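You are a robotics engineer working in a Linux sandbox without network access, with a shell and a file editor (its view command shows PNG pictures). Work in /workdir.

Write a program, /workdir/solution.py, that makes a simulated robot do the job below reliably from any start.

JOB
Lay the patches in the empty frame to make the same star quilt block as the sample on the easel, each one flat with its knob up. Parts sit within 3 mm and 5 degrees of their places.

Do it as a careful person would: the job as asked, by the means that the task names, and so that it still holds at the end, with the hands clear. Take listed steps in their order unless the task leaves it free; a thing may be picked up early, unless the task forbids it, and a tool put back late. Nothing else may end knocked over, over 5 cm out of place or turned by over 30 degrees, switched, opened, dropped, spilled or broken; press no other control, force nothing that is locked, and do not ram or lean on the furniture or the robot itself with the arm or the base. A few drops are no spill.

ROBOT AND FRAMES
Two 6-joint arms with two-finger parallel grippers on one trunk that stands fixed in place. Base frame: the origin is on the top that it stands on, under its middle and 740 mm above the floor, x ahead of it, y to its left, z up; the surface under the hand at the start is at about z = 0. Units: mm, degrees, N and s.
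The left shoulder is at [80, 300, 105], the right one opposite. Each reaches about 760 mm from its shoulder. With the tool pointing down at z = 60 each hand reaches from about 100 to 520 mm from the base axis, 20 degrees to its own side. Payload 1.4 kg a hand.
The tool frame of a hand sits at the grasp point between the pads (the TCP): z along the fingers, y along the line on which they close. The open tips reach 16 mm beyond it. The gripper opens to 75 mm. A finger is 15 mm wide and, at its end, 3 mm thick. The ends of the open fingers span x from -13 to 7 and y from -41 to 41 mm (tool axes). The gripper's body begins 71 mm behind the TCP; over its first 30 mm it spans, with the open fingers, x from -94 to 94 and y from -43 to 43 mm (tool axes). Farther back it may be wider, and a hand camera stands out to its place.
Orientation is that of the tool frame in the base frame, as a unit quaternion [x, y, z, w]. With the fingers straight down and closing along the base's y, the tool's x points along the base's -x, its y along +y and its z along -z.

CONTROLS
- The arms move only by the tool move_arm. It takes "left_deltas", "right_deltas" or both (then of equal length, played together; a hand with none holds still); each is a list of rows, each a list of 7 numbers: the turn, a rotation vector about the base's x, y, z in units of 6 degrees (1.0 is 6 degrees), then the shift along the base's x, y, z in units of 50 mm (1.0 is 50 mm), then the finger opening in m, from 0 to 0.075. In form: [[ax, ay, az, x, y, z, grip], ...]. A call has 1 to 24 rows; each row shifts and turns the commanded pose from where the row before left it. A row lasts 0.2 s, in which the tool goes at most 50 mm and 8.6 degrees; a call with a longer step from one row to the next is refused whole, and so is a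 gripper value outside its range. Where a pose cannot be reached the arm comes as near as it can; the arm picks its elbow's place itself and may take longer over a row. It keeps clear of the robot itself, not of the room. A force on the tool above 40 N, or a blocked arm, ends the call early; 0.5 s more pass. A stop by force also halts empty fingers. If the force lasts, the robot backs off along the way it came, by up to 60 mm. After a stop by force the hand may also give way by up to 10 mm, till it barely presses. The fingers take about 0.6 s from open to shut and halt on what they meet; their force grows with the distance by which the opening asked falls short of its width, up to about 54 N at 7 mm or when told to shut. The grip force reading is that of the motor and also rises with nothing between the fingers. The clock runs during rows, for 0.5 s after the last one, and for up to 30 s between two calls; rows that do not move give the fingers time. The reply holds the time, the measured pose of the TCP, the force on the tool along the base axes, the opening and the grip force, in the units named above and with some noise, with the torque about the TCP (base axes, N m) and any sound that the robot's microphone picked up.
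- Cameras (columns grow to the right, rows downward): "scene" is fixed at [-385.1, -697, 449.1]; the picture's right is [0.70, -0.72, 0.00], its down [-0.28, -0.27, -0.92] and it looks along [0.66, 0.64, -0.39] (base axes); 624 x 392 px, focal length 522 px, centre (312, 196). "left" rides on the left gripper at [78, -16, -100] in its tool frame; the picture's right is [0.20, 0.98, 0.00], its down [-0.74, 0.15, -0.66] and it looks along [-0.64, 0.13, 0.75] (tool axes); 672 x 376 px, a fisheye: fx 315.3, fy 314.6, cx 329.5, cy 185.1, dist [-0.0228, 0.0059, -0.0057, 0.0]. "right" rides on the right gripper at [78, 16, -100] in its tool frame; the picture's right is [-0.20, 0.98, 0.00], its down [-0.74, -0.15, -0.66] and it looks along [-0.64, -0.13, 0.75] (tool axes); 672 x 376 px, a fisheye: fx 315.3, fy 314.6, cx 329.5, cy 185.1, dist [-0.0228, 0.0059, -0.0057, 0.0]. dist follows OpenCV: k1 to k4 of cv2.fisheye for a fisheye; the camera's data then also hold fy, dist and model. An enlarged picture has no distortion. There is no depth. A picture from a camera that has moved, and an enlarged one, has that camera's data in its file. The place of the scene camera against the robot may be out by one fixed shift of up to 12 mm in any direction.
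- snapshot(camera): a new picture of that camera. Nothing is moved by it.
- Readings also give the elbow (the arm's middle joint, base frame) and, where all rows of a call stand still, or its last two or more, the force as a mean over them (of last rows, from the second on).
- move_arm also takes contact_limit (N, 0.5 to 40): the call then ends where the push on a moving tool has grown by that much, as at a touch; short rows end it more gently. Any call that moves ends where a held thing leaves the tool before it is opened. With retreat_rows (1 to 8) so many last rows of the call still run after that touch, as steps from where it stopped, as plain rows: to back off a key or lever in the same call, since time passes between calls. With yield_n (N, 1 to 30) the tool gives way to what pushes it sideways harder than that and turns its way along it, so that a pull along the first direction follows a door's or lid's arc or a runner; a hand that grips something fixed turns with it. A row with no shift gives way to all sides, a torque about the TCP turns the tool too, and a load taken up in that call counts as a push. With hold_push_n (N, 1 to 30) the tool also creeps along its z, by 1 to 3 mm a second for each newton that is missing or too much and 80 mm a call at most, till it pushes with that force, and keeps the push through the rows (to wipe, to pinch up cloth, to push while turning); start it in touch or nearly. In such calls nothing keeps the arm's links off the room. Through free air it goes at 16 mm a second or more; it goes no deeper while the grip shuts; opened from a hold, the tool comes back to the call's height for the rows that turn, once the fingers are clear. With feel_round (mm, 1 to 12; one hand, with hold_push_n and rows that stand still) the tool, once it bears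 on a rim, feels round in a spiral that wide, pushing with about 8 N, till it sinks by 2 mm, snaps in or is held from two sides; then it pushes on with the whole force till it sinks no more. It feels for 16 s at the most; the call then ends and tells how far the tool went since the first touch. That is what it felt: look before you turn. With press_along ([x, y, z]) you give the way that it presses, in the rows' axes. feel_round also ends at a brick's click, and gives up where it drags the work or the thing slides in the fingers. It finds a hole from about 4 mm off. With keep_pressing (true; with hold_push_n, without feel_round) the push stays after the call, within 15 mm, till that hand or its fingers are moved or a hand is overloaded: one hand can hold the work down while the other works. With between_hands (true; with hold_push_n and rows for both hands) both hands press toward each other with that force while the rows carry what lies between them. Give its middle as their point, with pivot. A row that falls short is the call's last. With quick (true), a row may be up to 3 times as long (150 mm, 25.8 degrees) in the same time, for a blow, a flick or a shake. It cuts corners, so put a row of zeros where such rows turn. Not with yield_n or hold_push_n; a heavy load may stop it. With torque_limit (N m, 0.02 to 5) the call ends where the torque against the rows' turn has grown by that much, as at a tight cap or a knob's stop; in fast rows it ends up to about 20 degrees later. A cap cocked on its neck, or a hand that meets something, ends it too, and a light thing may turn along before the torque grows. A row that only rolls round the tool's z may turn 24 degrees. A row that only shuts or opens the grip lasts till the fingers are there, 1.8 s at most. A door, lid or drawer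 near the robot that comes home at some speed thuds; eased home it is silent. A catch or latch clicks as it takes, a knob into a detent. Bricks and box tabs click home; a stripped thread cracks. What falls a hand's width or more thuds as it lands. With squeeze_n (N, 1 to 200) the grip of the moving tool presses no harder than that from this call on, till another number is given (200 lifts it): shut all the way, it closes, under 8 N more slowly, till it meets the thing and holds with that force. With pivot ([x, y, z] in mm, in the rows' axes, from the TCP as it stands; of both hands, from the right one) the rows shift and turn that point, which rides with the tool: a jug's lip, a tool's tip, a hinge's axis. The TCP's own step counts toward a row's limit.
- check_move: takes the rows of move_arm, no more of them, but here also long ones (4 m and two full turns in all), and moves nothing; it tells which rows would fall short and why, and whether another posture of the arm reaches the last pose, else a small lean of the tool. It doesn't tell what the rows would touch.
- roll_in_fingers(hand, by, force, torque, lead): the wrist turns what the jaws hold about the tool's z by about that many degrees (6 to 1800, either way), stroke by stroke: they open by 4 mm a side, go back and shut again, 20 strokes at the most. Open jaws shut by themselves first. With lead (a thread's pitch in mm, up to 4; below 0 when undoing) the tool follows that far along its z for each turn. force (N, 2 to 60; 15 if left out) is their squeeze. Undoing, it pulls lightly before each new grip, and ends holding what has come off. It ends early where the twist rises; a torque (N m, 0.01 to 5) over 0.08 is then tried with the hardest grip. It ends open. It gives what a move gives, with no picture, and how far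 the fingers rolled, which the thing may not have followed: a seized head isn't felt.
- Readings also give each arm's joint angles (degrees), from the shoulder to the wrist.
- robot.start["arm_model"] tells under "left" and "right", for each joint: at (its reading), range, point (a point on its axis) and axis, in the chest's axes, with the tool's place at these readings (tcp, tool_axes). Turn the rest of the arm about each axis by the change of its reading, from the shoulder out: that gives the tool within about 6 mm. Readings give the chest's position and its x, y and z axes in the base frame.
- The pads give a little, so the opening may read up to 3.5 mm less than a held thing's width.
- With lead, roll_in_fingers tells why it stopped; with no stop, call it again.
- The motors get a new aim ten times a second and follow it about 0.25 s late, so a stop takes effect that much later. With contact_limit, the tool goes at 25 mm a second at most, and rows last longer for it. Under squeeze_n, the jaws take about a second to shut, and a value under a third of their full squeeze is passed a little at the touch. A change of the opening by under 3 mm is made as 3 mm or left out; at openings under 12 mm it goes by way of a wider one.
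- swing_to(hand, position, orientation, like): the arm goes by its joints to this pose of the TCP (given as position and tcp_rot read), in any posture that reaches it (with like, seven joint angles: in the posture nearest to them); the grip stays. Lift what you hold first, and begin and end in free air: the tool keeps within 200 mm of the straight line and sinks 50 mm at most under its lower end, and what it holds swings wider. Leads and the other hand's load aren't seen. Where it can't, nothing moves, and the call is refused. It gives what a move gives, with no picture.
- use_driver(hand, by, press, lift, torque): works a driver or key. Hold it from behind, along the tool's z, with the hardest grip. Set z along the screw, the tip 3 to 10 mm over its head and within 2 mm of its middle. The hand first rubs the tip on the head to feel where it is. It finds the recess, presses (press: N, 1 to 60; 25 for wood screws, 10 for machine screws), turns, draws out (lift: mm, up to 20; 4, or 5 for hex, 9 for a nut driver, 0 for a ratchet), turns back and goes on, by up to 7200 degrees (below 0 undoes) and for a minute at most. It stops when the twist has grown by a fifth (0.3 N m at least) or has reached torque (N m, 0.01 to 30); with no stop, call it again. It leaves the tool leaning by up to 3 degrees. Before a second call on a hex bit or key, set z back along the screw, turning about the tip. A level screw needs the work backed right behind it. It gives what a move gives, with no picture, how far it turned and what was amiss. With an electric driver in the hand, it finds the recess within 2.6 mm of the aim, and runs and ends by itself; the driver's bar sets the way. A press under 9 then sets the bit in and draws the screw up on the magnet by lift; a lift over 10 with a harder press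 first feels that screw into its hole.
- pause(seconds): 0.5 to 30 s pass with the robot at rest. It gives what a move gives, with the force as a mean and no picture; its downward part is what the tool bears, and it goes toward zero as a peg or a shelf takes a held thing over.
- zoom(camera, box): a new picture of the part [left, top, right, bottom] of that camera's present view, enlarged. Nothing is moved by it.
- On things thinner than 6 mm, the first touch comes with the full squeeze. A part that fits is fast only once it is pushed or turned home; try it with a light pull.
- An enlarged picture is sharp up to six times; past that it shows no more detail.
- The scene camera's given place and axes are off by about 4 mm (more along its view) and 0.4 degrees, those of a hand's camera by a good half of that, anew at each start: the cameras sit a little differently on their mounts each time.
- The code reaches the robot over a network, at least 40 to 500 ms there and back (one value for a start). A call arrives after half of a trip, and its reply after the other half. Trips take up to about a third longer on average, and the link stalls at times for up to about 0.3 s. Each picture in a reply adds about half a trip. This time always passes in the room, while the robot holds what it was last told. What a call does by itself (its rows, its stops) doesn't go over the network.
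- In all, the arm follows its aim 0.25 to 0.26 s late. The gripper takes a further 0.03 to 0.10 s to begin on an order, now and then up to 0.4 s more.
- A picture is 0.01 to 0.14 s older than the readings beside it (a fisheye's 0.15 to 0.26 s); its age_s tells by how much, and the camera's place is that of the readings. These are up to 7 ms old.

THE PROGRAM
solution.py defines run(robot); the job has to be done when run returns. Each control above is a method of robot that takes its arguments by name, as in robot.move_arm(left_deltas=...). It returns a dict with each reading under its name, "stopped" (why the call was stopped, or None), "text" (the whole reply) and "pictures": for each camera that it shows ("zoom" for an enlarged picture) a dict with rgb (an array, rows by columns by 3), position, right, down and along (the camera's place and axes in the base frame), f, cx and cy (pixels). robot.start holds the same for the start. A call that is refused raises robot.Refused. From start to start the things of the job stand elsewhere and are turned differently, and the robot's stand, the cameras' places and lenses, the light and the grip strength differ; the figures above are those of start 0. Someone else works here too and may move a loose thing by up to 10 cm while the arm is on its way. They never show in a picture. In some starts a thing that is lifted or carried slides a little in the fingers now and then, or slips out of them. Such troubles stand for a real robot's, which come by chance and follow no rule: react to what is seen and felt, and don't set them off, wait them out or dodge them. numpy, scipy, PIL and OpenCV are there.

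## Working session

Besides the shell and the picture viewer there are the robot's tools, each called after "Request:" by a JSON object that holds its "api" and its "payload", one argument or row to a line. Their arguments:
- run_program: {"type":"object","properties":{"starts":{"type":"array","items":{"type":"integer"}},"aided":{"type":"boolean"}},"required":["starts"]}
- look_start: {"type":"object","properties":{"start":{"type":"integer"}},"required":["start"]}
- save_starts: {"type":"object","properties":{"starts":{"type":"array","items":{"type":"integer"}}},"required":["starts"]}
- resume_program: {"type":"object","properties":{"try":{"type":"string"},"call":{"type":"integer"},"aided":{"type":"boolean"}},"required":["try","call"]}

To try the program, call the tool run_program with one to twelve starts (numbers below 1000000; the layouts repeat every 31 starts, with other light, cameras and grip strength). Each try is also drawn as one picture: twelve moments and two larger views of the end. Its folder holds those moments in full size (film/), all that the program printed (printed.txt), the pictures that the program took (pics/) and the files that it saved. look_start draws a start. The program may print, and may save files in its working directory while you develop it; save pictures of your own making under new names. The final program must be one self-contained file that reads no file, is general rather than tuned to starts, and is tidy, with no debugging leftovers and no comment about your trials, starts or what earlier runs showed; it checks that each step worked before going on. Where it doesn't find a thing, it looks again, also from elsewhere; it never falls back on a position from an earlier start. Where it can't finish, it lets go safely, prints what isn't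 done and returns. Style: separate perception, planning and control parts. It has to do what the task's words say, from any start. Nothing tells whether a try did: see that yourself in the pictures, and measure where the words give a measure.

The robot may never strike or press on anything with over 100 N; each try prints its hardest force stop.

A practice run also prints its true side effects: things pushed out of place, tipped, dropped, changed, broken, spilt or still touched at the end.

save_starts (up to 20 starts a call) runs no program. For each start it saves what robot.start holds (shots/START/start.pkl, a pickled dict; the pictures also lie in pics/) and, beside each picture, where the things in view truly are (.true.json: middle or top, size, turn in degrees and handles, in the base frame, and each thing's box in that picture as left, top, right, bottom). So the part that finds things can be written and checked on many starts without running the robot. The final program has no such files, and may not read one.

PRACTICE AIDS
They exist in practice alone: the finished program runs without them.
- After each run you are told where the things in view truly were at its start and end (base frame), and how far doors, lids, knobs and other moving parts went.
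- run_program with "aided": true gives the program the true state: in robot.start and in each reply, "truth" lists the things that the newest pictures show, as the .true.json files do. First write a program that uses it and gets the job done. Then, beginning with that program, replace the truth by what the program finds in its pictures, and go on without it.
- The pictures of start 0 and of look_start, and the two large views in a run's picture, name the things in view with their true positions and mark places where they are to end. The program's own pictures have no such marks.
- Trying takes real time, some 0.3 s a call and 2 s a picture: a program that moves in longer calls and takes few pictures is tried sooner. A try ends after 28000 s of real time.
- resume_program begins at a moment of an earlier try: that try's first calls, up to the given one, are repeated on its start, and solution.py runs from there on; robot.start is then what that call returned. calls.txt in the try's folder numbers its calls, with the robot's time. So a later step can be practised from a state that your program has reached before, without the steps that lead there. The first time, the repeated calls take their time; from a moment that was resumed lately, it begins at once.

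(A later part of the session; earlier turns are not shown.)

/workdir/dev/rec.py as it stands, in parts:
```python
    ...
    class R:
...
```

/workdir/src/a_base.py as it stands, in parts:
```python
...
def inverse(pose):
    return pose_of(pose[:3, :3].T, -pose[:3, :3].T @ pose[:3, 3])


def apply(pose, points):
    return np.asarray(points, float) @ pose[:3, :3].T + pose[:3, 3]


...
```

```bash
cd /workdir; cat src/g_job.py
```

```text
# ======================================================================================
# The job
# ======================================================================================

# Viewpoints about an arm's own axis: azimuth, radius, height, roll and lean.
SURVEY = [(0, 300, 130, 0, 0), (-15, 370, 120, -70, 0), (-35, 360, 170, 0, 20),
          (-65, 260, 130, -60, 0), (-30, 190, 125, 0, 0), (30, 190, 125, 0, 0),
          (65, 230, 130, 75, 0), (42, 340, 165, 0, 18), (25, 340, 120, 70, 0),
          (5, 330, 190, 0, 22)]
SECOND_SURVEY = [(-20, 380, 130, -20, 15), (-50, 360, 120, 0, 8), (0, 200, 140, 80, 0),
                 (55, 300, 140, -30, 0), (30, 370, 130, 0, 10), (0, 300, 130, -45, 0)]
SAMPLE_LOOKS = [(azimuth, 400, 215, 0, 58) for azimuth in (-30, -10, 10, 25, 40)]
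PARKED = (-50, 210, 130, 0, 0)
# Spots at which to look for a missing patch: radius, then azimuths.
SEARCH_RINGS = {530: (-42, -20, 2, 25), 360: (-70, -35, 0, 35), 190: (-100, -45, 10, 65, 115)}
STAGES = (("corner",), ("large",), ("centre",), ("blue", "green"))
HOVER = THICKNESS + 3.0


class Held:
    """A patch in the fingers, kept in the axes of the hand's camera."""

    def __init__(self, arm, patch, picture):
        self.arm, self.kind = arm, patch.kind
        self.remember(picture, self.measure(picture, patch, doubt(2.0, 1.5, 1.5, 4.0)))

    def tool_for(self, pose):
        return pose @ inverse(self.in_tool)

    def remember(self, picture, patch):
        self.in_camera = inverse(picture.pose) @ patch.pose
        self.in_tool = inverse(picture.tool) @ patch.pose
        self.pattern = pattern_of(picture, patch)
        #D show(picture, patch)

    def measure(self, picture, patch, spread, others=()):
        found = fit(picture, patch, spread, others)
        if not found or found.support < 0.8:
            wider = fit(picture, patch, doubt(2.5, 2.5, 6.0, 8.0), others)
            if wider and (not found or wider.support > found.support + 0.1):
                found = wider
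        #D note('inhand', found and (difference(found.pose, patch.pose) * UN, found.support, found.shown))
        if not self.arm.holds or not found or found.support < 0.5:
            raise Trouble(f"the {self.kind} patch is not seen in the hand")
        return Thing(self.kind, found.pose)

    def seen_in(self, picture, neighbours=(), resting=False):
        """The patch in a new picture; it is measured anew only if it has slid in the fingers."""
        patch = Thing(self.kind, picture.pose @ self.in_camera)
        if has_moved(picture, patch, self.pattern, 0.9 if resting else 0.45):
            patch = self.measure(picture, patch, doubt(0.5, 0.5, 0.7, 1.0), neighbours)
            if not resting:
                self.remember(picture, patch)
        #D show(picture, patch)
        return patch


class Job:
    def __init__(self, robot):
        self.arms = [Arm(robot, hand) for hand in HANDS]
        self.planner = Planner(self.arms)
        self.frame, self.loose, self.places, self.bare = None, [], [], None
        self.busy, self.held = None, None
        self.last_seen = None          # where a patch that has gone missing was last
        self.inspected = False

    def use(self, arm):
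        """Let one arm work, with the other out of its way."""
        if self.busy not in (None, arm):
            self.busy.travel(self.busy.polar(*PARKED))
        self.busy = arm

    def pictures(self, views, box=WIDE):
        """Pictures from these arms' poses; a pose that is not reached is left out."""
        for arm, tool in views:
            self.use(arm)
            arm.grip = 20.0
            try:
                arm.travel(tool)
            except Trouble:
                continue
            yield arm.look(box)

    def laid(self, frame_pose, but=None):
        return [Thing(place.kind, frame_pose @ place.laid) for place in self.places
                if place.laid is not None and place is not but]

    def missing(self):
        known = [patch.kind for patch in self.loose + self.laid(self.frame.pose)]
        return [kind for kind, count in COUNTS.items() if known.count(kind) < count]

    # ---- looking round ----

    def survey(self):
        pictures = []
        for viewpoints in (SURVEY, SECOND_SURVEY):
            pictures += self.pictures((arm, arm.polar(*at)) for arm in self.arms for at in viewpoints)
            self.frame, self.loose = chart(self.arms, pictures)
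            #D note('chart', len(self.loose), self.frame and self.frame.pose[:2, 3], [a.errors[:6] / DEG for a in self.arms]); keep('chart', self.frame, self.loose, [a.errors for a in self.arms], [p.pose for p in pictures])
            if self.frame:
                break
        else:
            raise Trouble("the empty frame was not found")
        self.frame.pose = flat_pose(*self.frame.pose[:2, 3], wrap(yaw_of(self.frame.pose), np.pi / 2))
        self.bare = bare_table(pictures, self.loose)

    def study_sample(self):
        """Read which colour each point of the star has."""
        views = [(arm, arm.polar(*at)) for arm in self.arms for at in SAMPLE_LOOKS]
        views.sort(key=lambda view: abs(apply(view[1], [0, 0, 230])[1] - self.frame.pose[1, 3]))
        votes = 0
        for picture in self.pictures(views, AHEAD):
            seen = read_sample(picture)
            #D note('sample', (), seen and (seen[0][:3, 3], seen[0][:3, 2], ''.join('?bg'[v] for v, (k, _) in zip(seen[1], star_places()) if not k)))
            if seen:
                votes = votes + seen[1]
                places = [Place(kind or {1: "blue", -1: "green"}.get(np.sign(vote)), pose)
                          for vote, (kind, pose) in zip(votes, star_places())]
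                if Counter(place.kind for place in places) == COUNTS:
                    self.places = places
                    self.planner.solids.append(easel_solid(seen[0]))
                    return
        raise Trouble("the sample could not be read")

    def search(self):
        """Look for missing patches, first where one was last seen and then all over the table."""
        spots = [(arm.polar(azimuth, radius, 0)[:2, 3], 1) for radius, azimuths in SEARCH_RINGS.items()
                 for arm in self.arms for azimuth in azimuths]
        if self.last_seen is not None:
            spots.sort(key=lambda spot: np.linalg.norm(spot[0] - self.last_seen))
            spots.insert(0, (self.last_seen, 3))
        self.last_seen = None
        #D DEV['searched'] = 0
        views = (view for spot, count in spots for view in self.planner.views(spot, count, 100))
        for picture in self.pictures(views):
            for sighting in find_patches(picture, tilt=1.0):
                self.add_loose(Thing(sighting.kind, sighting.on_table))
            #D note('search', self.missing())
            if not self.missing():
                return
            #D DEV['searched'] = DEV.get('searched', 0) + 1
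            #D if any(p.laid is not None for p in self.places) and DEV['searched'] > 5: raise SystemExit
        #D raise SystemExit

    def add_loose(self, patch):
        known = any(distance(patch.pose, other.pose) < 22 for other in self.loose)
        if patch.kind in self.missing() and not known and not overlap(patch, self.frame):
            self.loose.append(patch)

    def sight_frame(self, picture, guess=None, but=None):
        """The frame's pose as this picture shows it; the pale and bright patches in it help."""
        pose = self.frame.pose if guess is None else guess
        spread = doubt(2.5, 2.5, 0.6, 0.7) if guess is None else doubt(0.8, 0.8, 0.25, 0.25)
        laid = self.laid(pose, but)
        found = fit(picture, Thing("frame", pose), spread, [p for p in laid if p.shape is POINT],
                    [p for p in laid if p.shape is not POINT])
        #D note('frame', found and (difference(found.pose, self.frame.pose) * UN, found.support, found.shown))
        if not found or found.support < 0.6:
            raise Trouble("the frame is not where it was")
        #D show(picture, Thing('frame', found.pose))
        return found.pose

    def measure(self, picture, frame, place):
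        """The fit, in the frame's axes, of a laid patch of which the picture shows enough; or None."""
        patch = Thing(place.kind, frame @ place.laid)
        found = fit(picture, patch, doubt(1.0, 0.3, 0.2, 1.5), self.laid(frame, place))
        if not found or found.shown < 0.5:
            return None
        #D show(picture, Thing(place.kind, found.pose))
        found.pose = levelled(inverse(frame) @ found.pose, FLOOR)
        return found

    def inspect(self):
        """Measure all laid patches from several sides; those that are off count as loose again."""
        seen = {place: [] for place in self.places if place.laid is not None}
        for picture in self.pictures(self.planner.views(self.frame.pose[:2, 3], 4, 110)):
            frame = self.sight_frame(picture)
            for place, fits in seen.items():
                if found := self.measure(picture, frame, place):
                    fits.append(found)
        for place, fits in seen.items():
            steps = [difference(found.pose, place.laid) for found in fits if found.support > 0.6]
            #D note('inspect', place.kind, (difference(place.laid, place.pose) * UN)[:2], [((difference(f.pose, place.laid) * UN)[[0, 1, 5]], f.support) for f in fits])
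            if steps:
                place.laid = nudged(place.laid, np.median([*steps, np.zeros(6)], 0))
        self.inspected = True
        #D note('BLOCK', [(difference(p.laid, p.pose) * UN)[:2] for p in seen]); keep('block', [(p.kind, p.pose, p.laid) for p in self.places])
        for place in seen:
            if place.tries < 3 and place.is_off(2.5, 4.0):
                #D note('OFF', place.kind, difference(place.laid, place.pose) * UN)
                self.loose.append(Thing(place.kind, self.frame.pose @ place.laid))
                place.laid = None
                return

    # ---- taking and carrying ----

    def locate(self, arm, patch):
        """The pose of a patch, from a close look by the hand that is over it."""
        if overlap(patch, self.frame):
            picture = arm.look(MIDDLE)
            frame = self.sight_frame(picture)
            patch = Thing(patch.kind, frame @ inverse(self.frame.pose) @ patch.pose)
            found, least = fit(picture, patch, doubt(1.0, 0.5, 0.5, 2.0), self.laid(frame)), 0.4
        else:
            picture = arm.look(NEAR)
            found, least = fit(picture, patch, doubt(3.5, 2.0, 0.8, 4.0)), 0.7
        #D note('pick', found and (difference(found.pose, patch.pose) * UN, found.support, found.shown))
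        if not found or found.support < least or not looks_like(picture, Thing(patch.kind, found.pose)):
            raise Trouble(f"the {patch.kind} patch is not where it was")
        #D show(picture, Thing(patch.kind, found.pose))
        return levelled(found.pose, found.pose[2, 3])

    def take(self, move):
        """Grip the patch by its knob, lift it and measure it in the hand."""
        arm, patch = move.arm, move.patch
        self.use(arm)
        arm.grip = OPEN
        arm.travel(raised(patch.pose @ move.grip, 24))
        self.loose.remove(patch)
        self.last_seen = patch.pose[:2, 3]
        pose = self.locate(arm, patch)
        arm.settle(raised(pose @ move.grip, 16), 2.0)
        arm.come_down(pose @ move.grip, 16)
        in_hand = inverse(arm.pose) @ pose
        if (inverse(pose) @ arm.pose)[2, 3] > move.grip[2, 3] + 6:
            raise Trouble("the fingers do not get down beside the knob")
        arm.set_grip(0.0)
        if not arm.holds:
            raise Trouble("the fingers missed the knob")
        arm.rise(14)
        picture = arm.look(NEAR)
        self.held = Held(arm, Thing(patch.kind, picture.tool @ in_hand), picture)

    def let_go(self):
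        arm, self.held, self.last_seen = self.busy, None, None
        arm.set_grip(OPEN - 3)
        arm.rise(26)

    def set_aside(self, pose):
        held, arm = self.held, self.held.arm
        arm.travel(held.tool_for(raised(pose, 16)))
        with suppress(Trouble):
            held.seen_in(arm.look(NEAR))
        arm.settle(held.tool_for(raised(pose, 12)), 2.5)
        arm.come_down(held.tool_for(pose), 12, press=2.5)
        self.loose.append(Thing(held.kind, levelled(arm.pose @ held.in_tool, 0)))
        self.let_go()

    # ---- laying ----

    def glance(self, guess=None, resting=False):
        """The frame's pose, and the held patch in the frame's axes."""
        picture = self.held.arm.look(MIDDLE)
        patch = self.held.seen_in(picture, self.laid(guess) if resting else (), resting)
        picture.hide(apply(patch.pose, np.vstack([patch.shape.corners, patch.shape.knob])))
        frame = self.sight_frame(picture, guess)
        return frame, inverse(frame) @ patch.pose

    def line_up(self, pose, frame):
        """Bring the held patch to a pose in free air over the frame; gives what glance gives."""
        for _ in range(3):
            self.held.arm.settle(self.held.tool_for(frame @ pose), 0.7)
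            frame, now = self.glance(frame)
            #D note('hover', difference(pose, now) * UN)
            if size_of(difference(pose, now)) < 0.9:
                break
        return frame, now

    def seat(self, place, goal):
        """Lower the held patch till it rests on the floor at its place; gives what glance gives."""
        arm, outward = self.held.arm, place.outward
        entry = roomiest(Thing(place.kind, shifted(goal, -1.3 * outward)), self.laid(np.eye(4)))
        target = shifted(goal, 0.9 * outward) if outward.any() else entry
        #D note('entry', difference(entry, goal) * UN, min([9] + [gap_between(footprint(Thing(place.kind, entry)), footprint(o)) for o in self.laid(np.eye(4))]))
        arm.travel(self.held.tool_for(self.frame.pose @ raised(entry, 26)))
        frame, now = self.glance()
        allowed, over = 1.5 if SHAPES[place.kind] is POINT else 1.0, entry
        for attempt in range(8):
            frame, above = self.line_up(raised(over, HOVER), frame)
            arm.set_down(above[2, 3] - FLOOR, frame[:3, :3] @ outward * (7 + min(attempt, 3)))
            frame, now = self.glance(frame, resting=True)
            miss = difference(target, now)
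            #D note('down', -miss * UN)
            if now[2, 3] > FLOOR + 3.3 or tilt_of(now) > 3.5 * DEG:
                # It rests on a neighbour or a rail, and tips away from that.
                tipped = (now - above)[:2, 2]
                over = shifted(over, np.r_[0.7 * tipped / max(np.linalg.norm(tipped), 3 * DEG), 0])
            elif np.hypot(*miss[:2]) < allowed and abs(miss[5]) < 2 * DEG:
                return frame, now
            else:
                over = shifted(over, 0.4 * miss[:3] * [1, 1, 0] * (outward == 0))
                allowed = min(allowed + 0.25, 2.0)
            arm.rise(14)
        raise Trouble(f"the {place.kind} patch does not go in")

    def lay(self, place, goal):
        """Seat the held patch, let go of it, and measure it and its neighbours."""
        arm, self.inspected = self.held.arm, False
        frame, now = self.seat(place, goal)
        place.laid, place.tries = levelled(now, FLOOR), place.tries + 1
        self.let_go()
        picture = arm.look(MIDDLE)
        frame = self.sight_frame(picture, frame, place)
        for other in self.places:
            if other.laid is not None and SHAPES[other.kind] is not POINT:
                found = self.measure(picture, frame, other)
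                #D other is place and note('laid', found and (difference(found.pose, shifted(goal, 0.9 * place.outward)) * UN, found.support, found.shown))
                if found and found.support > (0.6 if other is place else 0.85):
                    other.laid = found.pose

    # ---- the order of work ----

    def spots(self, kind):
        return free_spots(self.bare, self.arms, [self.frame, *self.loose], kind)

    def next_move(self):
        """Clear the frame of loose patches first, then lay the others stage by stage."""
        free = [place for place in self.places if place.laid is None]
        stages = [kinds for kinds in STAGES if any(patch.kind in kinds for patch in self.loose)]
        strays = [patch for patch in self.loose if overlap(patch, self.frame)]
        for kinds in stages:
            for patches in [[stray] for stray in strays] or [[p for p in self.loose if p.kind in kinds]]:
                places = [place for place in free if place.kind in kinds and not any(
                    overlap(stray, Thing(place.kind, self.frame.pose @ place.pose))
                    for stray in strays if stray not in patches)]
                if move := self.planner.choose(self.frame, patches, places, self.spots):
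                    return move
        return None

    def step(self):
        """Do the next thing; gives False when nothing is left that can be done."""
        if self.missing():
            self.search()
        move = self.next_move()
        if move is None:
            if self.inspected:
                return False
            self.inspect()
            return True
        #D note('MOVE', move.patch.kind, move.arm.hand, move.cost, move.patch.pose[:2, 3], move.goal[:2, 3], 'lay' if move.place else 'relay', 'lean', np.arcsin(-move.grip[2, 0]) / DEG)
        self.take(move)
        if move.place:
            self.lay(move.place, move.goal)
        else:
            self.set_aside(move.goal)
        return True

    def recover(self):
        """After a trouble: put down what is held, and get the empty hand clear."""
        arm, held = self.busy, self.held
        self.planner.avoid(arm, arm.goal)
        if held and arm.holds:
            arm.rise(14)
            pose = self.planner.parking(arm, arm.pose, inverse(held.in_tool), self.spots(held.kind))
            self.set_aside(pose)
            return
        if held:
            self.held, self.last_seen = None, arm.pose[:2, 3]
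        arm.set_grip(OPEN)
        arm.rise(30)

    def work(self):
        self.survey()
        self.study_sample()
        troubles, troubled = 0, False
        while troubles < 7:
            try:
                if troubled:
                    self.recover()
                troubled = False
                if not self.step():
                    break
            except Trouble as trouble:
                #D note('TROUBLE', trouble)
                troubles, troubled = troubles + 1, True
        self.use(None)


def run(robot):
    #D robot = record(robot)
    job = Job(robot)
    try:
        job.work()
    except Trouble as trouble:
        print("Not done:", trouble)
    #D except SystemExit: pass
    #D finish(); print('laid', sum(p.laid is not None for p in job.places), 'worst', max([0] + [round(distance(p.laid, p.pose), 1) for p in job.places if p.laid is not None]))
```

```bash
cd /workdir; sed -n 272,330p src/c_see.py; cat dev/rec.py dev/sum.py dev/build.py dev/view.py dev/crop.py dev/hist.py
```

```text
        weight = strength * clear * 20.0 / np.maximum(per_line, 15)
        step, offset = np.zeros(6), difference(pose, prior)
        for _ in range(4):
            miss = found - edges.slopes @ step
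            weighted = edges.slopes.T * weight / (1 + (2 * miss / width) ** 2) ** 2
            information = weighted @ edges.slopes
            step = np.linalg.solve(information + stiffness, weighted @ found - stiffness @ offset)
        pose = nudged(pose, step)
        edges.move_to(pose)
    on_edge = (strength > 0.3) & (abs(found - edges.slopes @ step) < 0.8 + 0.15 * edges.scale)
    tops = np.bincount(edges.wall, top)
    hits = np.maximum(np.bincount(edges.wall, on_edge & top), np.bincount(edges.wall, on_edge & ~top))
    return Fit(pose, information, np.minimum(hits, tops).sum() / max(tops.sum(), 1), edges.shown)


def fit(picture, thing, spread, others=(), riders=()):
    """Where the picture shows a thing that is believed to be at its pose, or None.

    Riders lie on the thing and help to place it; others only hide parts of it."""
    def placed(pose):
        move = pose @ inverse(thing.pose)
        return [Thing(part.kind, move @ part.pose) for part in (thing, *riders)]

    pose = thing.pose
    for share in (1.0, 0.5, 0.1):
        pose = align(picture, placed(pose), share * spread, others)
        if pose is None:
            return None
    return refine(picture, placed(pose), thing.pose, spread, others)


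def pattern_of(picture, patch):
    """The print on a patch's face, free of broad shading, on a grid; zero where it is hidden."""
    points = at_height(grid(patch.shape.radius, 1.0), THICKNESS)
    placed = apply(patch.pose, points)
    colours, shown = picture.sample(picture.project(placed))
    shown &= (outside_by(patch.shape.outline, points) < -1.5) & ~covered(picture.eye, placed, [patch])
    size = int(len(points) ** 0.5)
    light, shown = np.log(colours[:, 0] + 16).reshape(size, size), np.float32(shown).reshape(size, size)
    broad = cv2.GaussianBlur(light * shown, (0, 0), 2.5) / (cv2.GaussianBlur(shown, (0, 0), 2.5) + 1e-6)
    return (light - broad) * shown


def has_moved(picture, patch, pattern, limit):
    """Whether the print on its face lies more than so many mm from where the pose has it."""
    def match(step):
        now = pattern_of(picture, Thing(patch.kind, patch.pose @ flat_pose(*step)))
        return (now * pattern).sum() / (np.linalg.norm(now) * np.linalg.norm(pattern) + 1e-9)

    steps = np.diag([1.0, 1.0, 3 * DEG])
    here, ahead, behind = match(np.zeros(3)), *np.array([[match(s), match(-s)] for s in steps]).T
    peak = (ahead - behind) / np.maximum(2 * (2 * here - ahead - behind), 1e-3)
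    #D note('print', here, peak)
    return here < 0.55 or np.linalg.norm(peak) > limit

# ---------------- development only ----------------
import pickle, time
UN = np.r_[1, 1, 1, [1 / DEG] * 3]
np.set_printoptions(suppress=True, precision=1, linewidth=220, legacy='1.25')
DEV = dict(pics=[], keep=[], shows=[], truth=None, t=0, calls=0, file=None)
def note(*a):
    if DEV['file'] is None: DEV['file'] = open('notes.txt', 'w')
    def f(v):
        if isinstance(v, (float, np.floating)): return f'{v:.2f}'
        if isinstance(v, (tuple, list)): return '(' + ' '.join(map(f, v)) + ')'
        return str(v)
    print(f"[{DEV['calls']} p{len(DEV['pics']) - 1} {DEV['t']:.0f}s]", *map(f, a), file=DEV['file'], flush=True)
def keep(name, *a):
    def plain(v):
        if isinstance(v, Thing): return (v.kind, v.pose.copy())
        if isinstance(v, list): return [plain(x) for x in v]
        return v
    DEV['keep'].append((name, len(DEV['pics']) - 1, *map(plain, a))); finish()
def show(picture, thing): DEV['shows'].append((picture.number, thing.kind, inverse(picture.pose) @ thing.pose))
def truth_in_frame(place):
    T = DEV['truth'] or []
    return [(t['name'][:2], t['centre'], t['yaw'], t['tilt']) for t in T if 'patch' in t['name'] and (t['centre'][2] > 12 or t['tilt']) and t not in DEV.setdefault('told', []) and not DEV['told'].append(t)]
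_init = Picture.__init__
def _picture(self, shot, arm, tool, opening):
    _init(self, shot, arm, tool, opening); self.number = len(DEV['pics'])
    DEV['pics'].append(dict(shot={k: v for k, v in shot.items() if k != 'rgb'}, hand=arm.hand, tool=tool, opening=opening, errors=arm.errors.copy(), truth=DEV['truth'], call=DEV['calls']))
    if self.number % 10 == 0: finish()
Picture.__init__ = _picture
def finish(): pickle.dump({k: v for k, v in DEV.items() if k != 'file'}, open('dev.pkl', 'wb'))
def record(robot):
    DEV['start'] = {k: v for k, v in robot.start.items() if k != 'pictures'}
    class R:
        def __getattr__(self, name):
            v = getattr(robot, name)
            if name in ('start', 'Refused'): return v
            def call(**k):
                r = v(**k); DEV['calls'] += 1; DEV['t'] = r.get('time_s', DEV['t'])
                if r.get('truth'): DEV['truth'] = r['truth']
                return r
            return call
    return R()
"""sum.py RUNGLOB [level]: compact account of a run's notes"""
import sys,glob,re,numpy as np
lvl=int(sys.argv[2]) if len(sys.argv)>2 else 1
def nums(s): return [float(x) for x in re.findall(r'-?\d+\.?\d*',s)]
for d in sorted(glob.glob(f'/workdir/runs/{sys.argv[1]}*')):
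    try: L=open(d+'/notes.txt').read().splitlines()
    except OSError: continue
    print('==',d[14:]); line=''; bad=False; slides=0; n=0
    def flush():
        global line,bad
        if line and (lvl>1 or bad): print(line)
        line='';bad=False
    for l in L:
        m=re.match(r'\[(\d+) p(-?\d+) (\d+)s\] (\S+) ?(.*)',l)
        if not m: continue
        c,p,t,k,r=m.groups()
        if k!='slide' and k!='send' and slides: line+=f' s{slides}'; slides=0
        if k=='MOVE': flush(); w=r.split(); v=nums(r); n+=1; line=f'{c}/p{p} {w[0][:3]}{w[1][0].upper()}{"*" if "relay" in r else ""} {v[-1]:.0f}° ({v[1]:.0f},{v[2]:.0f})>({v[3]:.0f},{v[4]:.0f}):'
        elif k=='pick':
            v=nums(r); line+=' pick-None' if not v else f' pk{np.hypot(*v[:2]):.0f}'+(f'!{v[6]}' if v[6]<.85 else ''); bad|=not v or v[6]<.85
        elif k in('inhand','frame'):
            v=nums(r); big=v and k=='inhand' and ' h' in line and (np.linalg.norm(v[:3])>1.2 or np.linalg.norm(v[3:6])>3)
            if not v or v[6]<.75 or big: line+=f' {k[0].upper()}[p{p} '+(f'{v[6]}' if v else 'None')+(f' {v[:6]}' if big else '')+']'; bad=True
        elif k=='print' : pass
        elif k=='hover': line+=' h'
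        elif k=='down': v=nums(r); line+=f' d({v[0]},{v[1]},{v[2]})'; bad|=v[2]>2
        elif k=='slide': slides+=1
        elif k=='seated': v=nums(r); line+=f'>{np.hypot(*v[:2]):.1f}'
        elif k=='laid':
            v=nums(r); line+=' L-None' if not v else f' L({v[0]},{v[1]},{v[5]}°)'+(f'!{v[6]}' if v[6]<.8 else ''); bad|=not v or np.hypot(*v[:2])>1.2 or v[6]<.7
        elif k=='send':
            if not r.endswith('None ()'): line+=' STOP['+r[r.index(']')+1:][:90]+']'; bad=True
        elif k in('TROUBLE','OFF'): line+=f' {k}@{c}/p{p} {r}'; bad=True
        elif k=='search': line+=' S'; bad=True
        elif k=='chart': flush(); print('chart',r[:r.index(']')+1])
        elif k=='sample' and (lvl>1 or '?' in r or 'None' in r): flush(); print('sample p'+p,r[r.index(')')+1:])
        elif k=='BLOCK': flush(); v=np.array(nums(r)).reshape(-1,2); print(f'block p{p} n={len(v)} worst {np.hypot(*v.T).max():.1f}' if len(v) else 'block empty')
        elif k[0].isupper() and k.isupper(): line+=f' {k}@{c}/p{p} {r[:150]}'; bad=True
    flush(); print('moves',n,'last',L[-1][:24])
import glob,re,sys
mode=sys.argv[1] if len(sys.argv)>1 else 'dev'
s='\n'.join(open(f).read().rstrip('\n')+'\n' for f in sorted(glob.glob('/workdir/src/[a-z]_*.py')))
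if mode=='final': s=re.sub(r'(?m)^ *#D .*\n','',s)
else:
    s=re.sub(r'(?m)^( *)#D ',r'\1',s)+open('/workdir/dev/rec.py').read()
    for f in sys.argv[2:]: s+='\n'+open(f).read()
compile(s,'solution.py','exec'); open('/workdir/solution.py','w').write(s); print(len(s.splitlines()),'lines')
"""view.py RUN cols size idx...  : pictures of a run with the fitted things drawn"""
exec(open('/workdir/dev/lib.py').read())
def load_run(run):
    d=glob.glob(f'/workdir/runs/{run}*')[0]; D=pickle.load(open(d+'/dev.pkl','rb'))
    files=sorted(glob.glob(d+'/pics/*zoom.png'))
    def pic(i):
        m=D['pics'][i]; arm=Kinematics(D['start'],m['hand']); arm.errors=m['errors']; arm.hand=m['hand']
        rgb=cv2.imread(files[i+len(files)-len(D['pics']) if D.get('resumed') else i])[...,::-1]
        P=Picture(dict(m['shot'],rgb=rgb),arm,m['tool'],m['opening']); P.rgb=rgb; P.truth=m['truth']; P.call=m['call']
        P.things=[Thing(k,P.pose@T) for n,k,T in D['shows'] if n==i]
        return P
    return D,pic
if __name__=='__main__':
    D,pic=load_run(sys.argv[1]); cols,size=int(sys.argv[2]),int(sys.argv[3]); idx=[]
    for a in sys.argv[4:]: idx+=list(range(*map(int,a.split(':')))) if ':' in a else [int(a)]
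    ims=[]
    for i in idx:
        P=pic(i); im=draw(P,P.things); im=cv2.resize(im,(size,size*im.shape[0]//im.shape[1]),interpolation=cv2.INTER_AREA)
        pad=np.zeros((size,size,3),np.uint8); pad[:im.shape[0]]=im[:size]; ims.append(label(pad,i))
    sheet(ims,cols)
"""crop.py RUN cols half k idx... : enlarged crops round the held patch / fingertips"""
import sys; A=sys.argv[1:]; sys.argv=['x']; exec(open('/workdir/dev/view.py').read().split("if __name__")[0])
D,pic=load_run(A[0]); cols,half,k=map(int,A[1:4]); ims=[]
for a in A[4:]:
    P=pic(int(a.rstrip('r'))); c=P.project(apply(P.tool,[0,0,14.])); z=P.focal/500
    im=draw(P,[] if a.endswith('r') else [t for t in P.things if t.kind!='frame'][:1],k=4,im=cv2.resize(np.ascontiguousarray(P.rgb[...,::-1]),None,fx=4,fy=4,interpolation=cv2.INTER_CUBIC))
    im=cv2.getRectSubPix(im,(int(8*half*z),int(6*half*z)),tuple(map(float,c*4))); ims.append(label(cv2.resize(im,(2*half*k,3*half*k//2),interpolation=cv2.INTER_AREA),a))
print(P.rgb.shape,P.focal); sheet(ims,cols)
"""hist.py RUNGLOB: shifts of laid bright patches between post-release pictures"""
import sys,re; A=sys.argv[1:]; sys.argv=['x']; exec(open('/workdir/dev/lib.py').read())
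for d in sorted(glob.glob(f'/workdir/runs/{A[0]}*')):
    D=pickle.load(open(d+'/dev.pkl','rb')); L=open(d+'/notes.txt').read(); by={}; last={}
    mv=[(int(m[1]),m[2]) for m in re.finditer(r'p(\d+) \d+s\] MOVE (\w+)',L)]
    for n,k,T in D['shows']: by.setdefault(n,[]).append((k,T))
    out=[]
    for n,S in by.items():
        if S[0][0]!='frame': continue
        for k,T in S[1:]:
            if k=='frame' or SHAPES[k] is POINT: continue
            R=inverse(S[0][1])@T; i=min(range(17),key=lambda i:distance(star_places()[i][1],R)); e=R[:2,3]-star_places()[i][1][:2,3]
            if i in last and np.linalg.norm(e-last[i][1])>float(A[1]): out.append(f'p{last[i][0]}-{n}[{[x for p,x in mv if p<n][-1][:2]}] {k[:2]}{star_places()[i][1][:2,3].round().astype(int).tolist()} {last[i][1].round(1)}>{e.round(1)}')
            last[i]=n,e
    print(d[14:],*out,sep='\n   ')
```

```bash
cd /workdir; ls runs | tail -12; ls runs/019_start13 | head; ls dev; ls shots | head -40 | tr '\n' ' '
```

```text
017_start13
017_start14
017_start16
018_start0
019_start1
019_start13
019_start21
019_start22
019_start25
019_start4
019_start6
019_start8
calls.txt
dev.pkl
film
film.png
notes.txt
pics
printed.txt
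solution.py
an1.py
an2.py
an3.py
build.py
chart1.pkl
chart11.pkl
chart13.pkl
chart14.pkl
chart20.pkl
chart4.pkl
crop.py
err14.pkl
exp_lib.py
fing.py
fing2.py
fit0.py
hist.py
hue.py
kin.py
lay.py
lib.py
m0.jpg
m12.jpg
m18.jpg
m24.jpg
m30.jpg
m6.jpg
mont.py
pos.png
reach.py
rec.py
rechart.py
sheet.py
sum.py
surv.py
survey_only.py
t.jpg
t1.jpg
t1.py
t10.py
t11.py
t12.py
t13.py
t14.py
t15.py
t16.py
t17.py
t18.py
t19.py
t2.py
t20.py
t21.py
t22.py
t3.py
t4.py
t5.py
t5b.py
t6.py
t7.py
t8.py
t9.py
view.py
x_app.py
x_fine.py
x_reach.py
x_reach2.py
0 1 10 11 12 13 14 15 16 17 18 19 2 20 21 22 23 24 25 26 27 28 29 3 30 4 5 6 7 8 9 
```

```bash
cd /workdir; export OMP_NUM_THREADS=1 OPENBLAS_NUM_THREADS=1; python3 dev/sum.py 019_start13 2; python3 dev/hist.py 019_start13 0.9; grep -n -E ' p(10[4-9]|11[0-2]) ' runs/019_start13/notes.txt | cut -c1-170
```

```text
== 019_start13
chart 17 [306.7   2.5]
sample p20  ([649.8 -52.8 133.8] [-0.9  0.1  0.5] gbgbgbgb)
45/p20 corL -0° (252,191)>(68,68): pk2 h d(0.2,0.1,-0.0) L(0.0,-0.0,0.2°)
62/p26 corL -0° (405,432)>(-68,68): pk1 h d(0.8,-0.2,0.6) L(0.7,-0.3,0.2°)
81/p32 corL -0° (140,-156)>(-68,-68): pk3 h h d(0.4,0.0,0.6) L(0.6,0.0,0.1°)
105/p39 corR -0° (400,-154)>(68,-68): pk2 h d(0.2,0.5,-0.0) L(0.1,0.5,0.5°)
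126/p45 larR -0° (414,-245)>(71,0): pk1 h h d(1.0,0.7,4.5) h d(0.2,-0.5,0.6) L(-0.2,-0.2,-0.1°)
159/p54 larR -0° (467,-59)>(-71,0): pk2 h d(0.8,-1.5,0.9) h d(0.6,0.1,0.8) L(0.3,0.4,0.1°)
186/p62 larR -0° (520,-368)>(-0,-71): pk4 h d(-1.3,0.1,0.9) h d(-0.0,-0.2,0.8) L(0.4,0.1,-0.2°)!0.78
211/p70 larL -0° (536,359)>(0,71): pk2 h h d(-1.6,0.0,1.1) h h d(-0.8,-0.1,0.9) L(-0.5,-0.2,-0.3°)
246/p80 cenL -0° (454,192)>(0,0): pk2 h h h d(0.8,-0.8,0.0) h d(-0.7,1.1,0.5) h d(0.0,-1.8,0.0) h h h d(0.4,-0.0,-0.0) L(-0.0,-0.0,-0.3°)
302/p96 greL -0° (211,428)>(58,-32): pk2 h h h d(0.9,0.1,0.0)
330/p104 greL -0° (433,315)>(32,58): pk2 h h h d(-0.5,-0.4,0.8)
357/p112 bluL -0° (356,330)>(58,32): pk1!0.0 TROUBLE@360/p113 the blue patch is not where it was S
364/p114 bluL -0° (143,-41)>(58,32): pk1 h h h d(-1.9,0.3,8.2) h h h d(-0.7,0.3,0.8)
404/p126 bluL -0° (410,365)>(-32,58): pk2 h h d(-0.1,-0.4,0.4)
425/p133 bluR -0° (243,-154)>(-58,-32): pk2 h h d(0.5,1.0,1.3)
452/p140 greR -0° (344,-342)>(-58,32): pk2 h d(-0.5,0.5,-0.1)
469/p146 bluR -0° (277,-374)>(32,-58): pk2 h d(-0.0,0.2,1.1)
488/p152 greR -0° (535,-295)>(-32,-58): pk4 h d(0.6,0.9,8.3) h h d(-0.4,-1.4,0.9)
block p165 n=17 worst 2.5
moves 18 last [538 p165 1158s] send ri
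019_start13
   p104-112[gr] ce[0, 0] [0.1 0.2]>[ 0.1 -1.7]
   p104-112[gr] la[0, 71] [-0.4  0.4]>[-2.4 -0.7]
542:[330 p104 708s] frame ([-0.3 -1.6  1.5 -0.5  0.4 -0. ] 0.89 0.34)
543:[330 p104 708s] MOVE green left 0.00 [433.  315.4] [31.8 58.2] lay lean -0.00
544:[331 p104 714s] send left 20 [ 1.7 -0.6  1.6  0.1 -0.2  0.1] 25.50 None ()
545:[332 p105 714s] pick ([ 0.4 -2.  -0.9  0.   0.1 -0.2] 1.00 0.99)
546:[333 p105 717s] send left 4 [ 0.8  0.5  2.1  0.1 -0.2  0.1] 25.50 None ()
547:[333 p105 717s] settle [-0.7 -0.3 -1.9 -0.   0.4 -0.3]
548:[334 p105 719s] send left 7 [ 0.6  0.5  2.4  0.1 -0.3  0.1] 25.50 None ()
549:[335 p105 721s] send left 3 [ 0.3 -0.   0.4  0.1 -0.   0. ] 11.80 None ()
550:[336 p105 722s] send left 4 [-1.4 -0.4 -3.2 -0.1  0.4  0. ] 11.80 None ()
551:[337 p106 722s] inhand ([-0.9 -0.   1.9 -0.8  1.3 -0. ] 1.00 0.60)
552:[337 p106 722s] entry [0.4 0.3 0.  0.  0.  0. ] 1.12
553:[338 p106 729s] send left 24 [ 1.   2.6 -0.8  0.2  0.3  0.3] 11.80 None ()
554:[339 p106 734s] send left 19 [-1.1 -1.   3.7 -0.2 -0.3  0.2] 11.80 None ()
555:[340 p107 734s] print 0.72 [-0.1 -0.2 -0.1]
556:[340 p107 734s] frame ([-1.4 -0.9  0.9 -0.3  0.4 -0.2] 0.94 0.36)
557:[341 p107 736s] send left 5 [-0.3 -0.3  1.7  0.2 -0.2 -0.2] 11.80 None ()
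558:[341 p107 736s] settle [ 1.   0.7 -0.  -0.1  0.1  0.3]
559:[342 p107 738s] send left 5 [ 0.2 -1.1  1.4  0.  -0.4 -0.1] 11.80 None ()
560:[342 p107 738s] settle [-0.3  0.9  0.3  0.2  0.3 -0. ]
561:[343 p107 740s] send left 5 [-1.   0.1 -0.5  0.1 -0.1 -0.2] 11.80 None ()
562:[343 p107 740s] settle [ 1.1 -1.   2.  -0.  -0.2  0.1]
563:[344 p107 742s] send left 6 [-0.3  0.7  0.7  0.1  0.  -0.2] 11.80 None ()
564:[344 p107 742s] settle [-0.5 -0.8 -0.8 -0.  -0.2  0.1]
565:[345 p108 742s] print 0.75 [-0.  -0.2 -0.1]
566:[345 p108 742s] frame ([-0.4 -0.1  1.  -0.4  0.4 -0. ] 0.91 0.35)
567:[345 p108 742s] hover [ 2.1  0.  -1.5 -0.1 -0.2  0.2]
568:[346 p108 745s] send left 5 [-0.7 -0.9  1.2  0.   0.  -0.3] 11.80 None ()
569:[346 p108 745s] settle [ 0.3  1.4 -0.6  0.1 -0.   0.1]
570:[347 p108 747s] send left 5 [-0.5  0.3  1.2  0.2  0.2 -0.3] 11.80 None ()
571:[347 p108 747s] settle [-0.2 -0.9 -0.2 -0.1 -0.2 -0. ]
572:[348 p108 749s] send left 5 [ 0.3  0.1  0.4  0.2 -0.2 -0.2] 11.80 None ()
573:[348 p108 749s] settle [-0.8 -0.   0.8 -0.   0.3 -0.1]
574:[349 p108 751s] send left 5 [ 0.3 -0.8  0.7  0.  -0.2 -0.1] 11.80 None ()
575:[349 p108 751s] settle [-0.2  0.9 -0.2  0.2  0.1 -0.1]
576:[350 p109 751s] print 0.71 [-0.1 -0.3 -0.1]
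577:[350 p109 751s] frame ([-1.2 -0.6  1.  -0.4  0.4 -0.1] 0.91 0.35)
578:[350 p109 751s] hover [ 0.9  0.3 -0.8  0.1  0.1 -0.3]
579:[351 p109 754s] send left 5 [ 0.2 -0.2  1.6 -0.  -0.2 -0.1] 11.80 None ()
580:[351 p109 754s] settle [ 0.  -0.4 -0.9  0.1 -0.  -0. ]
581:[352 p110 754s] print 0.72 [-0.1 -0.2 -0.1]
582:[352 p110 754s] frame ([-1.1 -0.5  1.1 -0.4  0.4 -0.1] 0.90 0.35)
583:[352 p110 754s] hover [ 1.9 -0.4 -1.6  0.  -0.1 -0.1]
584:[353 p110 757s] send left 6 [ 1.1 -1.1  4.2 -0.4 -0.9 -0.2] 11.80 None ()
585:[354 p111 757s] print 0.71 [-0.1 -0.3 -0.2]
586:[354 p111 757s] frame ([-1.1 -0.5  0.7 -0.4  0.4 -0.1] 0.78 0.35)
587:[354 p111 757s] down [-0.5 -0.4  0.8 -0.4 -0.6 -0.1]
588:[355 p111 759s] send left 3 [ 0.7 -0.5  2.5 -0.1 -0.6 -0.3] 22.60 None ()
589:[356 p111 761s] send left 6 [-0.8  1.6 -3.2  0.5 -0.  -0.2] 22.60 None ()
590:[357 p112 761s] frame ([-0.9 -0.3  1.1 -0.4  0.5 -0.1] 0.83 0.36)
591:[357 p112 761s] MOVE blue left 0.00 [356.4 330. ] [58.2 31.8] lay lean -0.00
592:[358 p112 768s] send left 24 [ 0.6 -1.1 -0.2  0.   0.5 -0.3] 25.50 None ()
593:[359 p112 772s] send left 14 [ 1.5 -2.1  1.4  0.1 -0.3 -0.1] 25.50 None ()
```

```bash
cd /workdir; export OMP_NUM_THREADS=1 OPENBLAS_NUM_THREADS=1; python3 dev/crop.py 019_start13 2 110 3 107r 110r 111r 112r
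```

```text
(672, 672, 3) 282.8
```

View /workdir/dev/t.jpg

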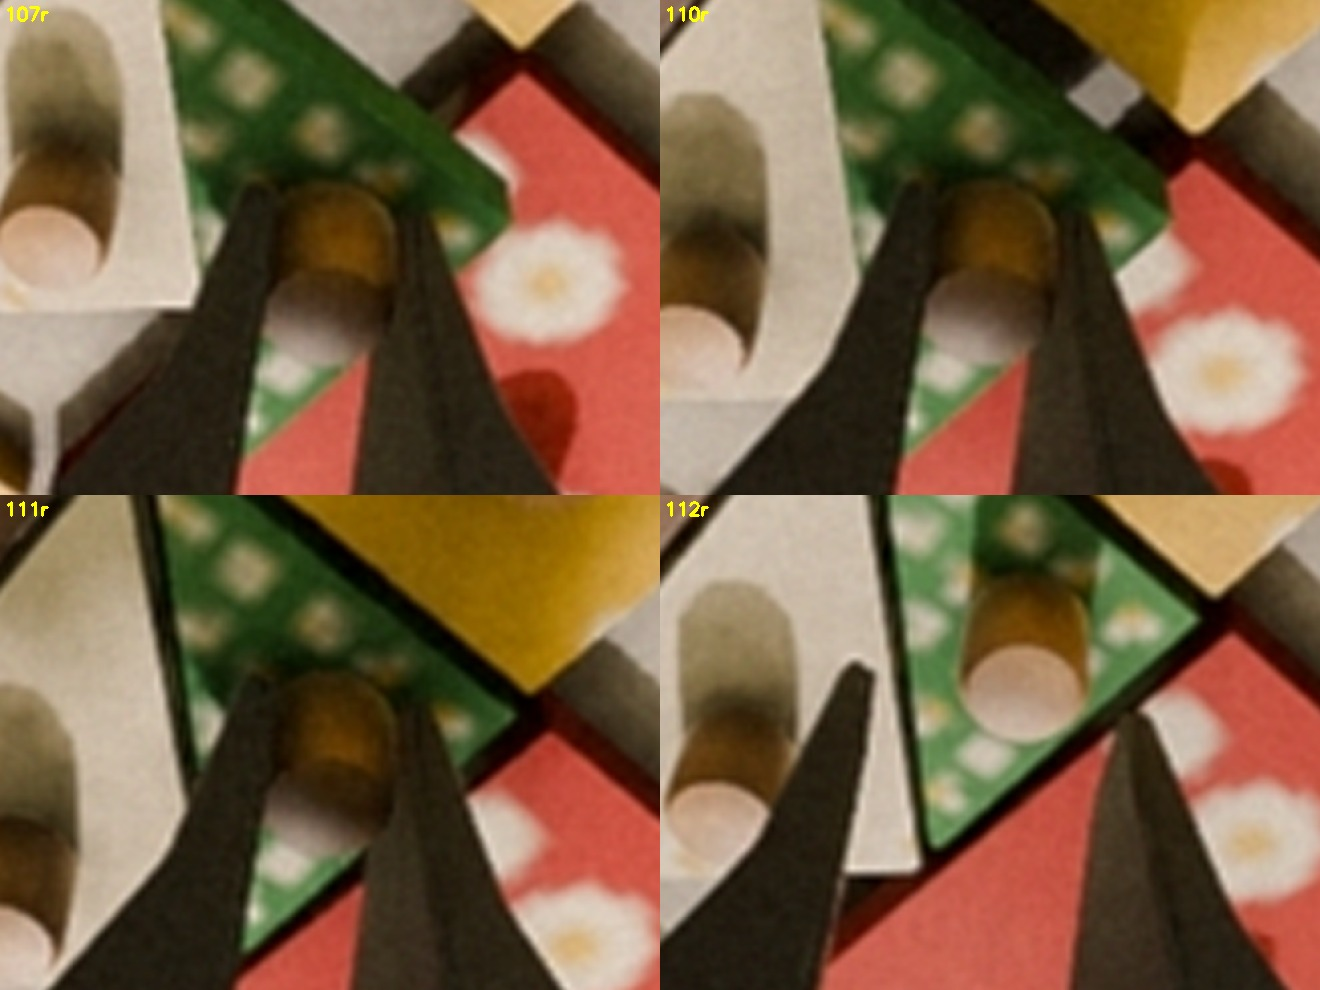

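```bash
cd /workdir; export OMP_NUM_THREADS=1 OPENBLAS_NUM_THREADS=1; cat > dev/t23.py <<'E'
import sys; A=sys.argv[1:]; sys.argv=['x']; exec(open('/workdir/dev/lib.py').read())
np.set_printoptions(suppress=True,precision=2,linewidth=200)
for d in sorted(glob.glob(f'/workdir/runs/{A[0]}*')):
    D=pickle.load(open(d+'/dev.pkl','rb')); R={}
    for i,m in enumerate(D['pics']):
        s=m['shot']; R.setdefault(m['hand'],[]).append((i,apply(inverse(m['tool']),np.array(s['position']))))
    for h,v in R.items():
        a=np.array([p for i,p in v]); med=np.median(a,0); e=np.linalg.norm(a-med,axis=1)
        print(d[14:],h,med,np.percentile(e,[50,75,90,99]))
        if len(A)>1: print([(i,(p-med).round(1)) for i,p in v if int(A[1])<=i<=int(A[2])])
E
python3 dev/t23.py 019; python3 dev/t23.py 019_start13 105 112; cat dev/lib.py | head -30
```

```text
019_start1 left [  78.03  -16.3  -100.88] [0.48 0.62 0.76 1.05]
019_start1 right [  78.22   16.15 -100.41] [0.35 0.5  0.56 0.83]
019_start13 left [  78.69  -16.3  -101.12] [0.46 0.81 1.19 1.61]
019_start13 right [  78.03   16.22 -100.45] [0.47 0.64 0.73 0.9 ]
019_start21 left [  78.31  -15.92 -100.97] [0.44 0.54 0.77 0.99]
019_start21 right [  78.06   16.36 -100.44] [0.42 0.54 0.64 0.9 ]
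019_start22 left [  78.18  -15.87 -100.94] [0.5  0.82 1.03 1.45]
019_start22 right [  78.29   16.21 -100.45] [0.45 0.6  0.73 1.24]
019_start25 left [  78.03  -16.09 -100.86] [0.35 0.48 0.58 0.62]
019_start25 right [  78.02   16.27 -100.45] [0.42 0.52 0.65 0.85]
019_start4 left [  78.48  -16.31 -101.  ] [0.64 0.9  1.11 1.36]
019_start4 right [  78.1    16.02 -100.4 ] [0.47 0.6  0.74 0.96]
019_start6 left [  78.37  -16.34 -100.96] [0.47 0.65 1.02 2.04]
019_start6 right [  77.93   16.12 -100.44] [0.4  0.53 0.7  0.76]
019_start8 left [  77.63  -16.35 -101.05] [0.59 0.82 1.13 1.28]
019_start8 right [  78.21   16.05 -100.43] [0.44 0.55 0.69 0.7 ]
019_start13 left [  78.69  -16.3  -101.12] [0.46 0.81 1.19 1.61]
[(105, array([-0.6,  0.8, -0.3])), (106, array([0.1, 0.7, 0.6])), (107, array([-1.3, -0.1, -0.1])), (108, array([-1.3, -0.2, -0.1])), (109, array([-1.4, -0.1,  0. ])), (110, array([-1.2, -0.2, -0.2])), (111, array([-0.9, -0.1,  0.1])), (112, array([-0.9,  0. ,  0.2]))]
019_start13 right [  78.03   16.22 -100.45] [0.47 0.64 0.73 0.9 ]
[]
import pickle,glob,cv2,numpy as np,sys,os,time
np.set_printoptions(suppress=True,precision=2,linewidth=200)
for _f in sorted(glob.glob('/workdir/src/[a-z]_*.py')): exec(compile(open(_f).read(),_f,'exec'))
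def tool_of(r,h): return pose_of(Rotation.from_quat(r[h+'_tcp_rot']).as_matrix(),r[h+'_position'])
def load_survey(s):
    d=f'/workdir/runs/010_start{s}'; model,chest,log=pickle.load(open(d+'/log.pkl','rb'))
    arms={h:Kinematics({'arm_model':model,'chest position':chest},h) for h in HANDS}
    for h in HANDS: arms[h].hand=h
    pics=[];truth={}
    for (h,q,p,tr,tool),f in zip(log,sorted(glob.glob(d+'/pics/*zoom.png'))):
        p=dict(p,rgb=cv2.imread(f)[...,::-1]); P=Picture(p,arms[h],tool,20); P.rgb=p['rgb']; pics.append(P)
        for t in (tr if isinstance(tr,list) else list(tr.values())[0] if tr else []): truth[(t['name'],tuple(t['centre']))]=t
    return arms,pics,list(truth.values())
def load_old(run,s=14):
    st=pickle.load(open(f'/workdir/shots/{s}/start.pkl','rb')); arm=Kinematics(st,'right')
    pics=[];last=None
    for name,k,r,cmd in pickle.load(open(f'/workdir/runs/{run}/log.pkl','rb')):
        if 'right_position' in r: last=r
        if name=='zoom':
            p=r['pictures']['zoom']; P=Picture(p,arm,tool_of(last,'right'),last['right_grip_width']); P.rgb=p['rgb']; P.truth=r.get('truth'); pics.append(P)
    return arm,pics
def draw(P,things,im=None,k=1,col=(255,0,255)):
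    if im is None:
        im=cv2.resize(np.ascontiguousarray(P.rgb[...,::-1]),None,fx=k,fy=k,interpolation=cv2.INTER_CUBIC)
        cs,_=cv2.findContours(cv2.resize(P.hidden,None,fx=k,fy=k,interpolation=0),cv2.RETR_LIST,cv2.CHAIN_APPROX_SIMPLE); cv2.drawContours(im,cs,-1,(0,255,255),1)
    for t in things:
        e=Edges(P,[t],[o for o in things if o is not t])
        for p,r in zip(e.pixels,e.role): cv2.circle(im,tuple((((p+.5)*k-.5)*16).astype(int)),12,col if r!=FOOT else (255,255,0),-1,cv2.LINE_AA,4)
        if t.kind!='frame':
            for p in P.project(apply(t.pose,at_height(circle(KNOB_RADIUS,16),KNOB_TOP))): cv2.circle(im,tuple((((p+.5)*k-.5)*16).astype(int)),10,(0,255,0),-1,cv2.LINE_AA,4)
```

```bash
cd /workdir; ls shots/8 shots/8/pics; python3 - <<'E'
import json,glob,collections
c=collections.Counter()
for f in glob.glob('shots/*/pics/*.true.json'):
    d=json.load(open(f)); T=d if isinstance(d,list) else list(d.values())[0]
    for t in T:
        if 'patch' not in t['name']: c[t['name']]+=1
print(c)
E
```

```text
shots/8:
pics
start.pkl

shots/8/pics:
000_left.json
000_left.png
000_left.true.json
000_right.json
000_right.png
000_right.true.json
000_scene.json
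000_scene.png
000_scene.true.jsonTraceback (most recent call last):
  File "<stdin>", line 5, in <module>
TypeError: 'float' object is not iterable
```

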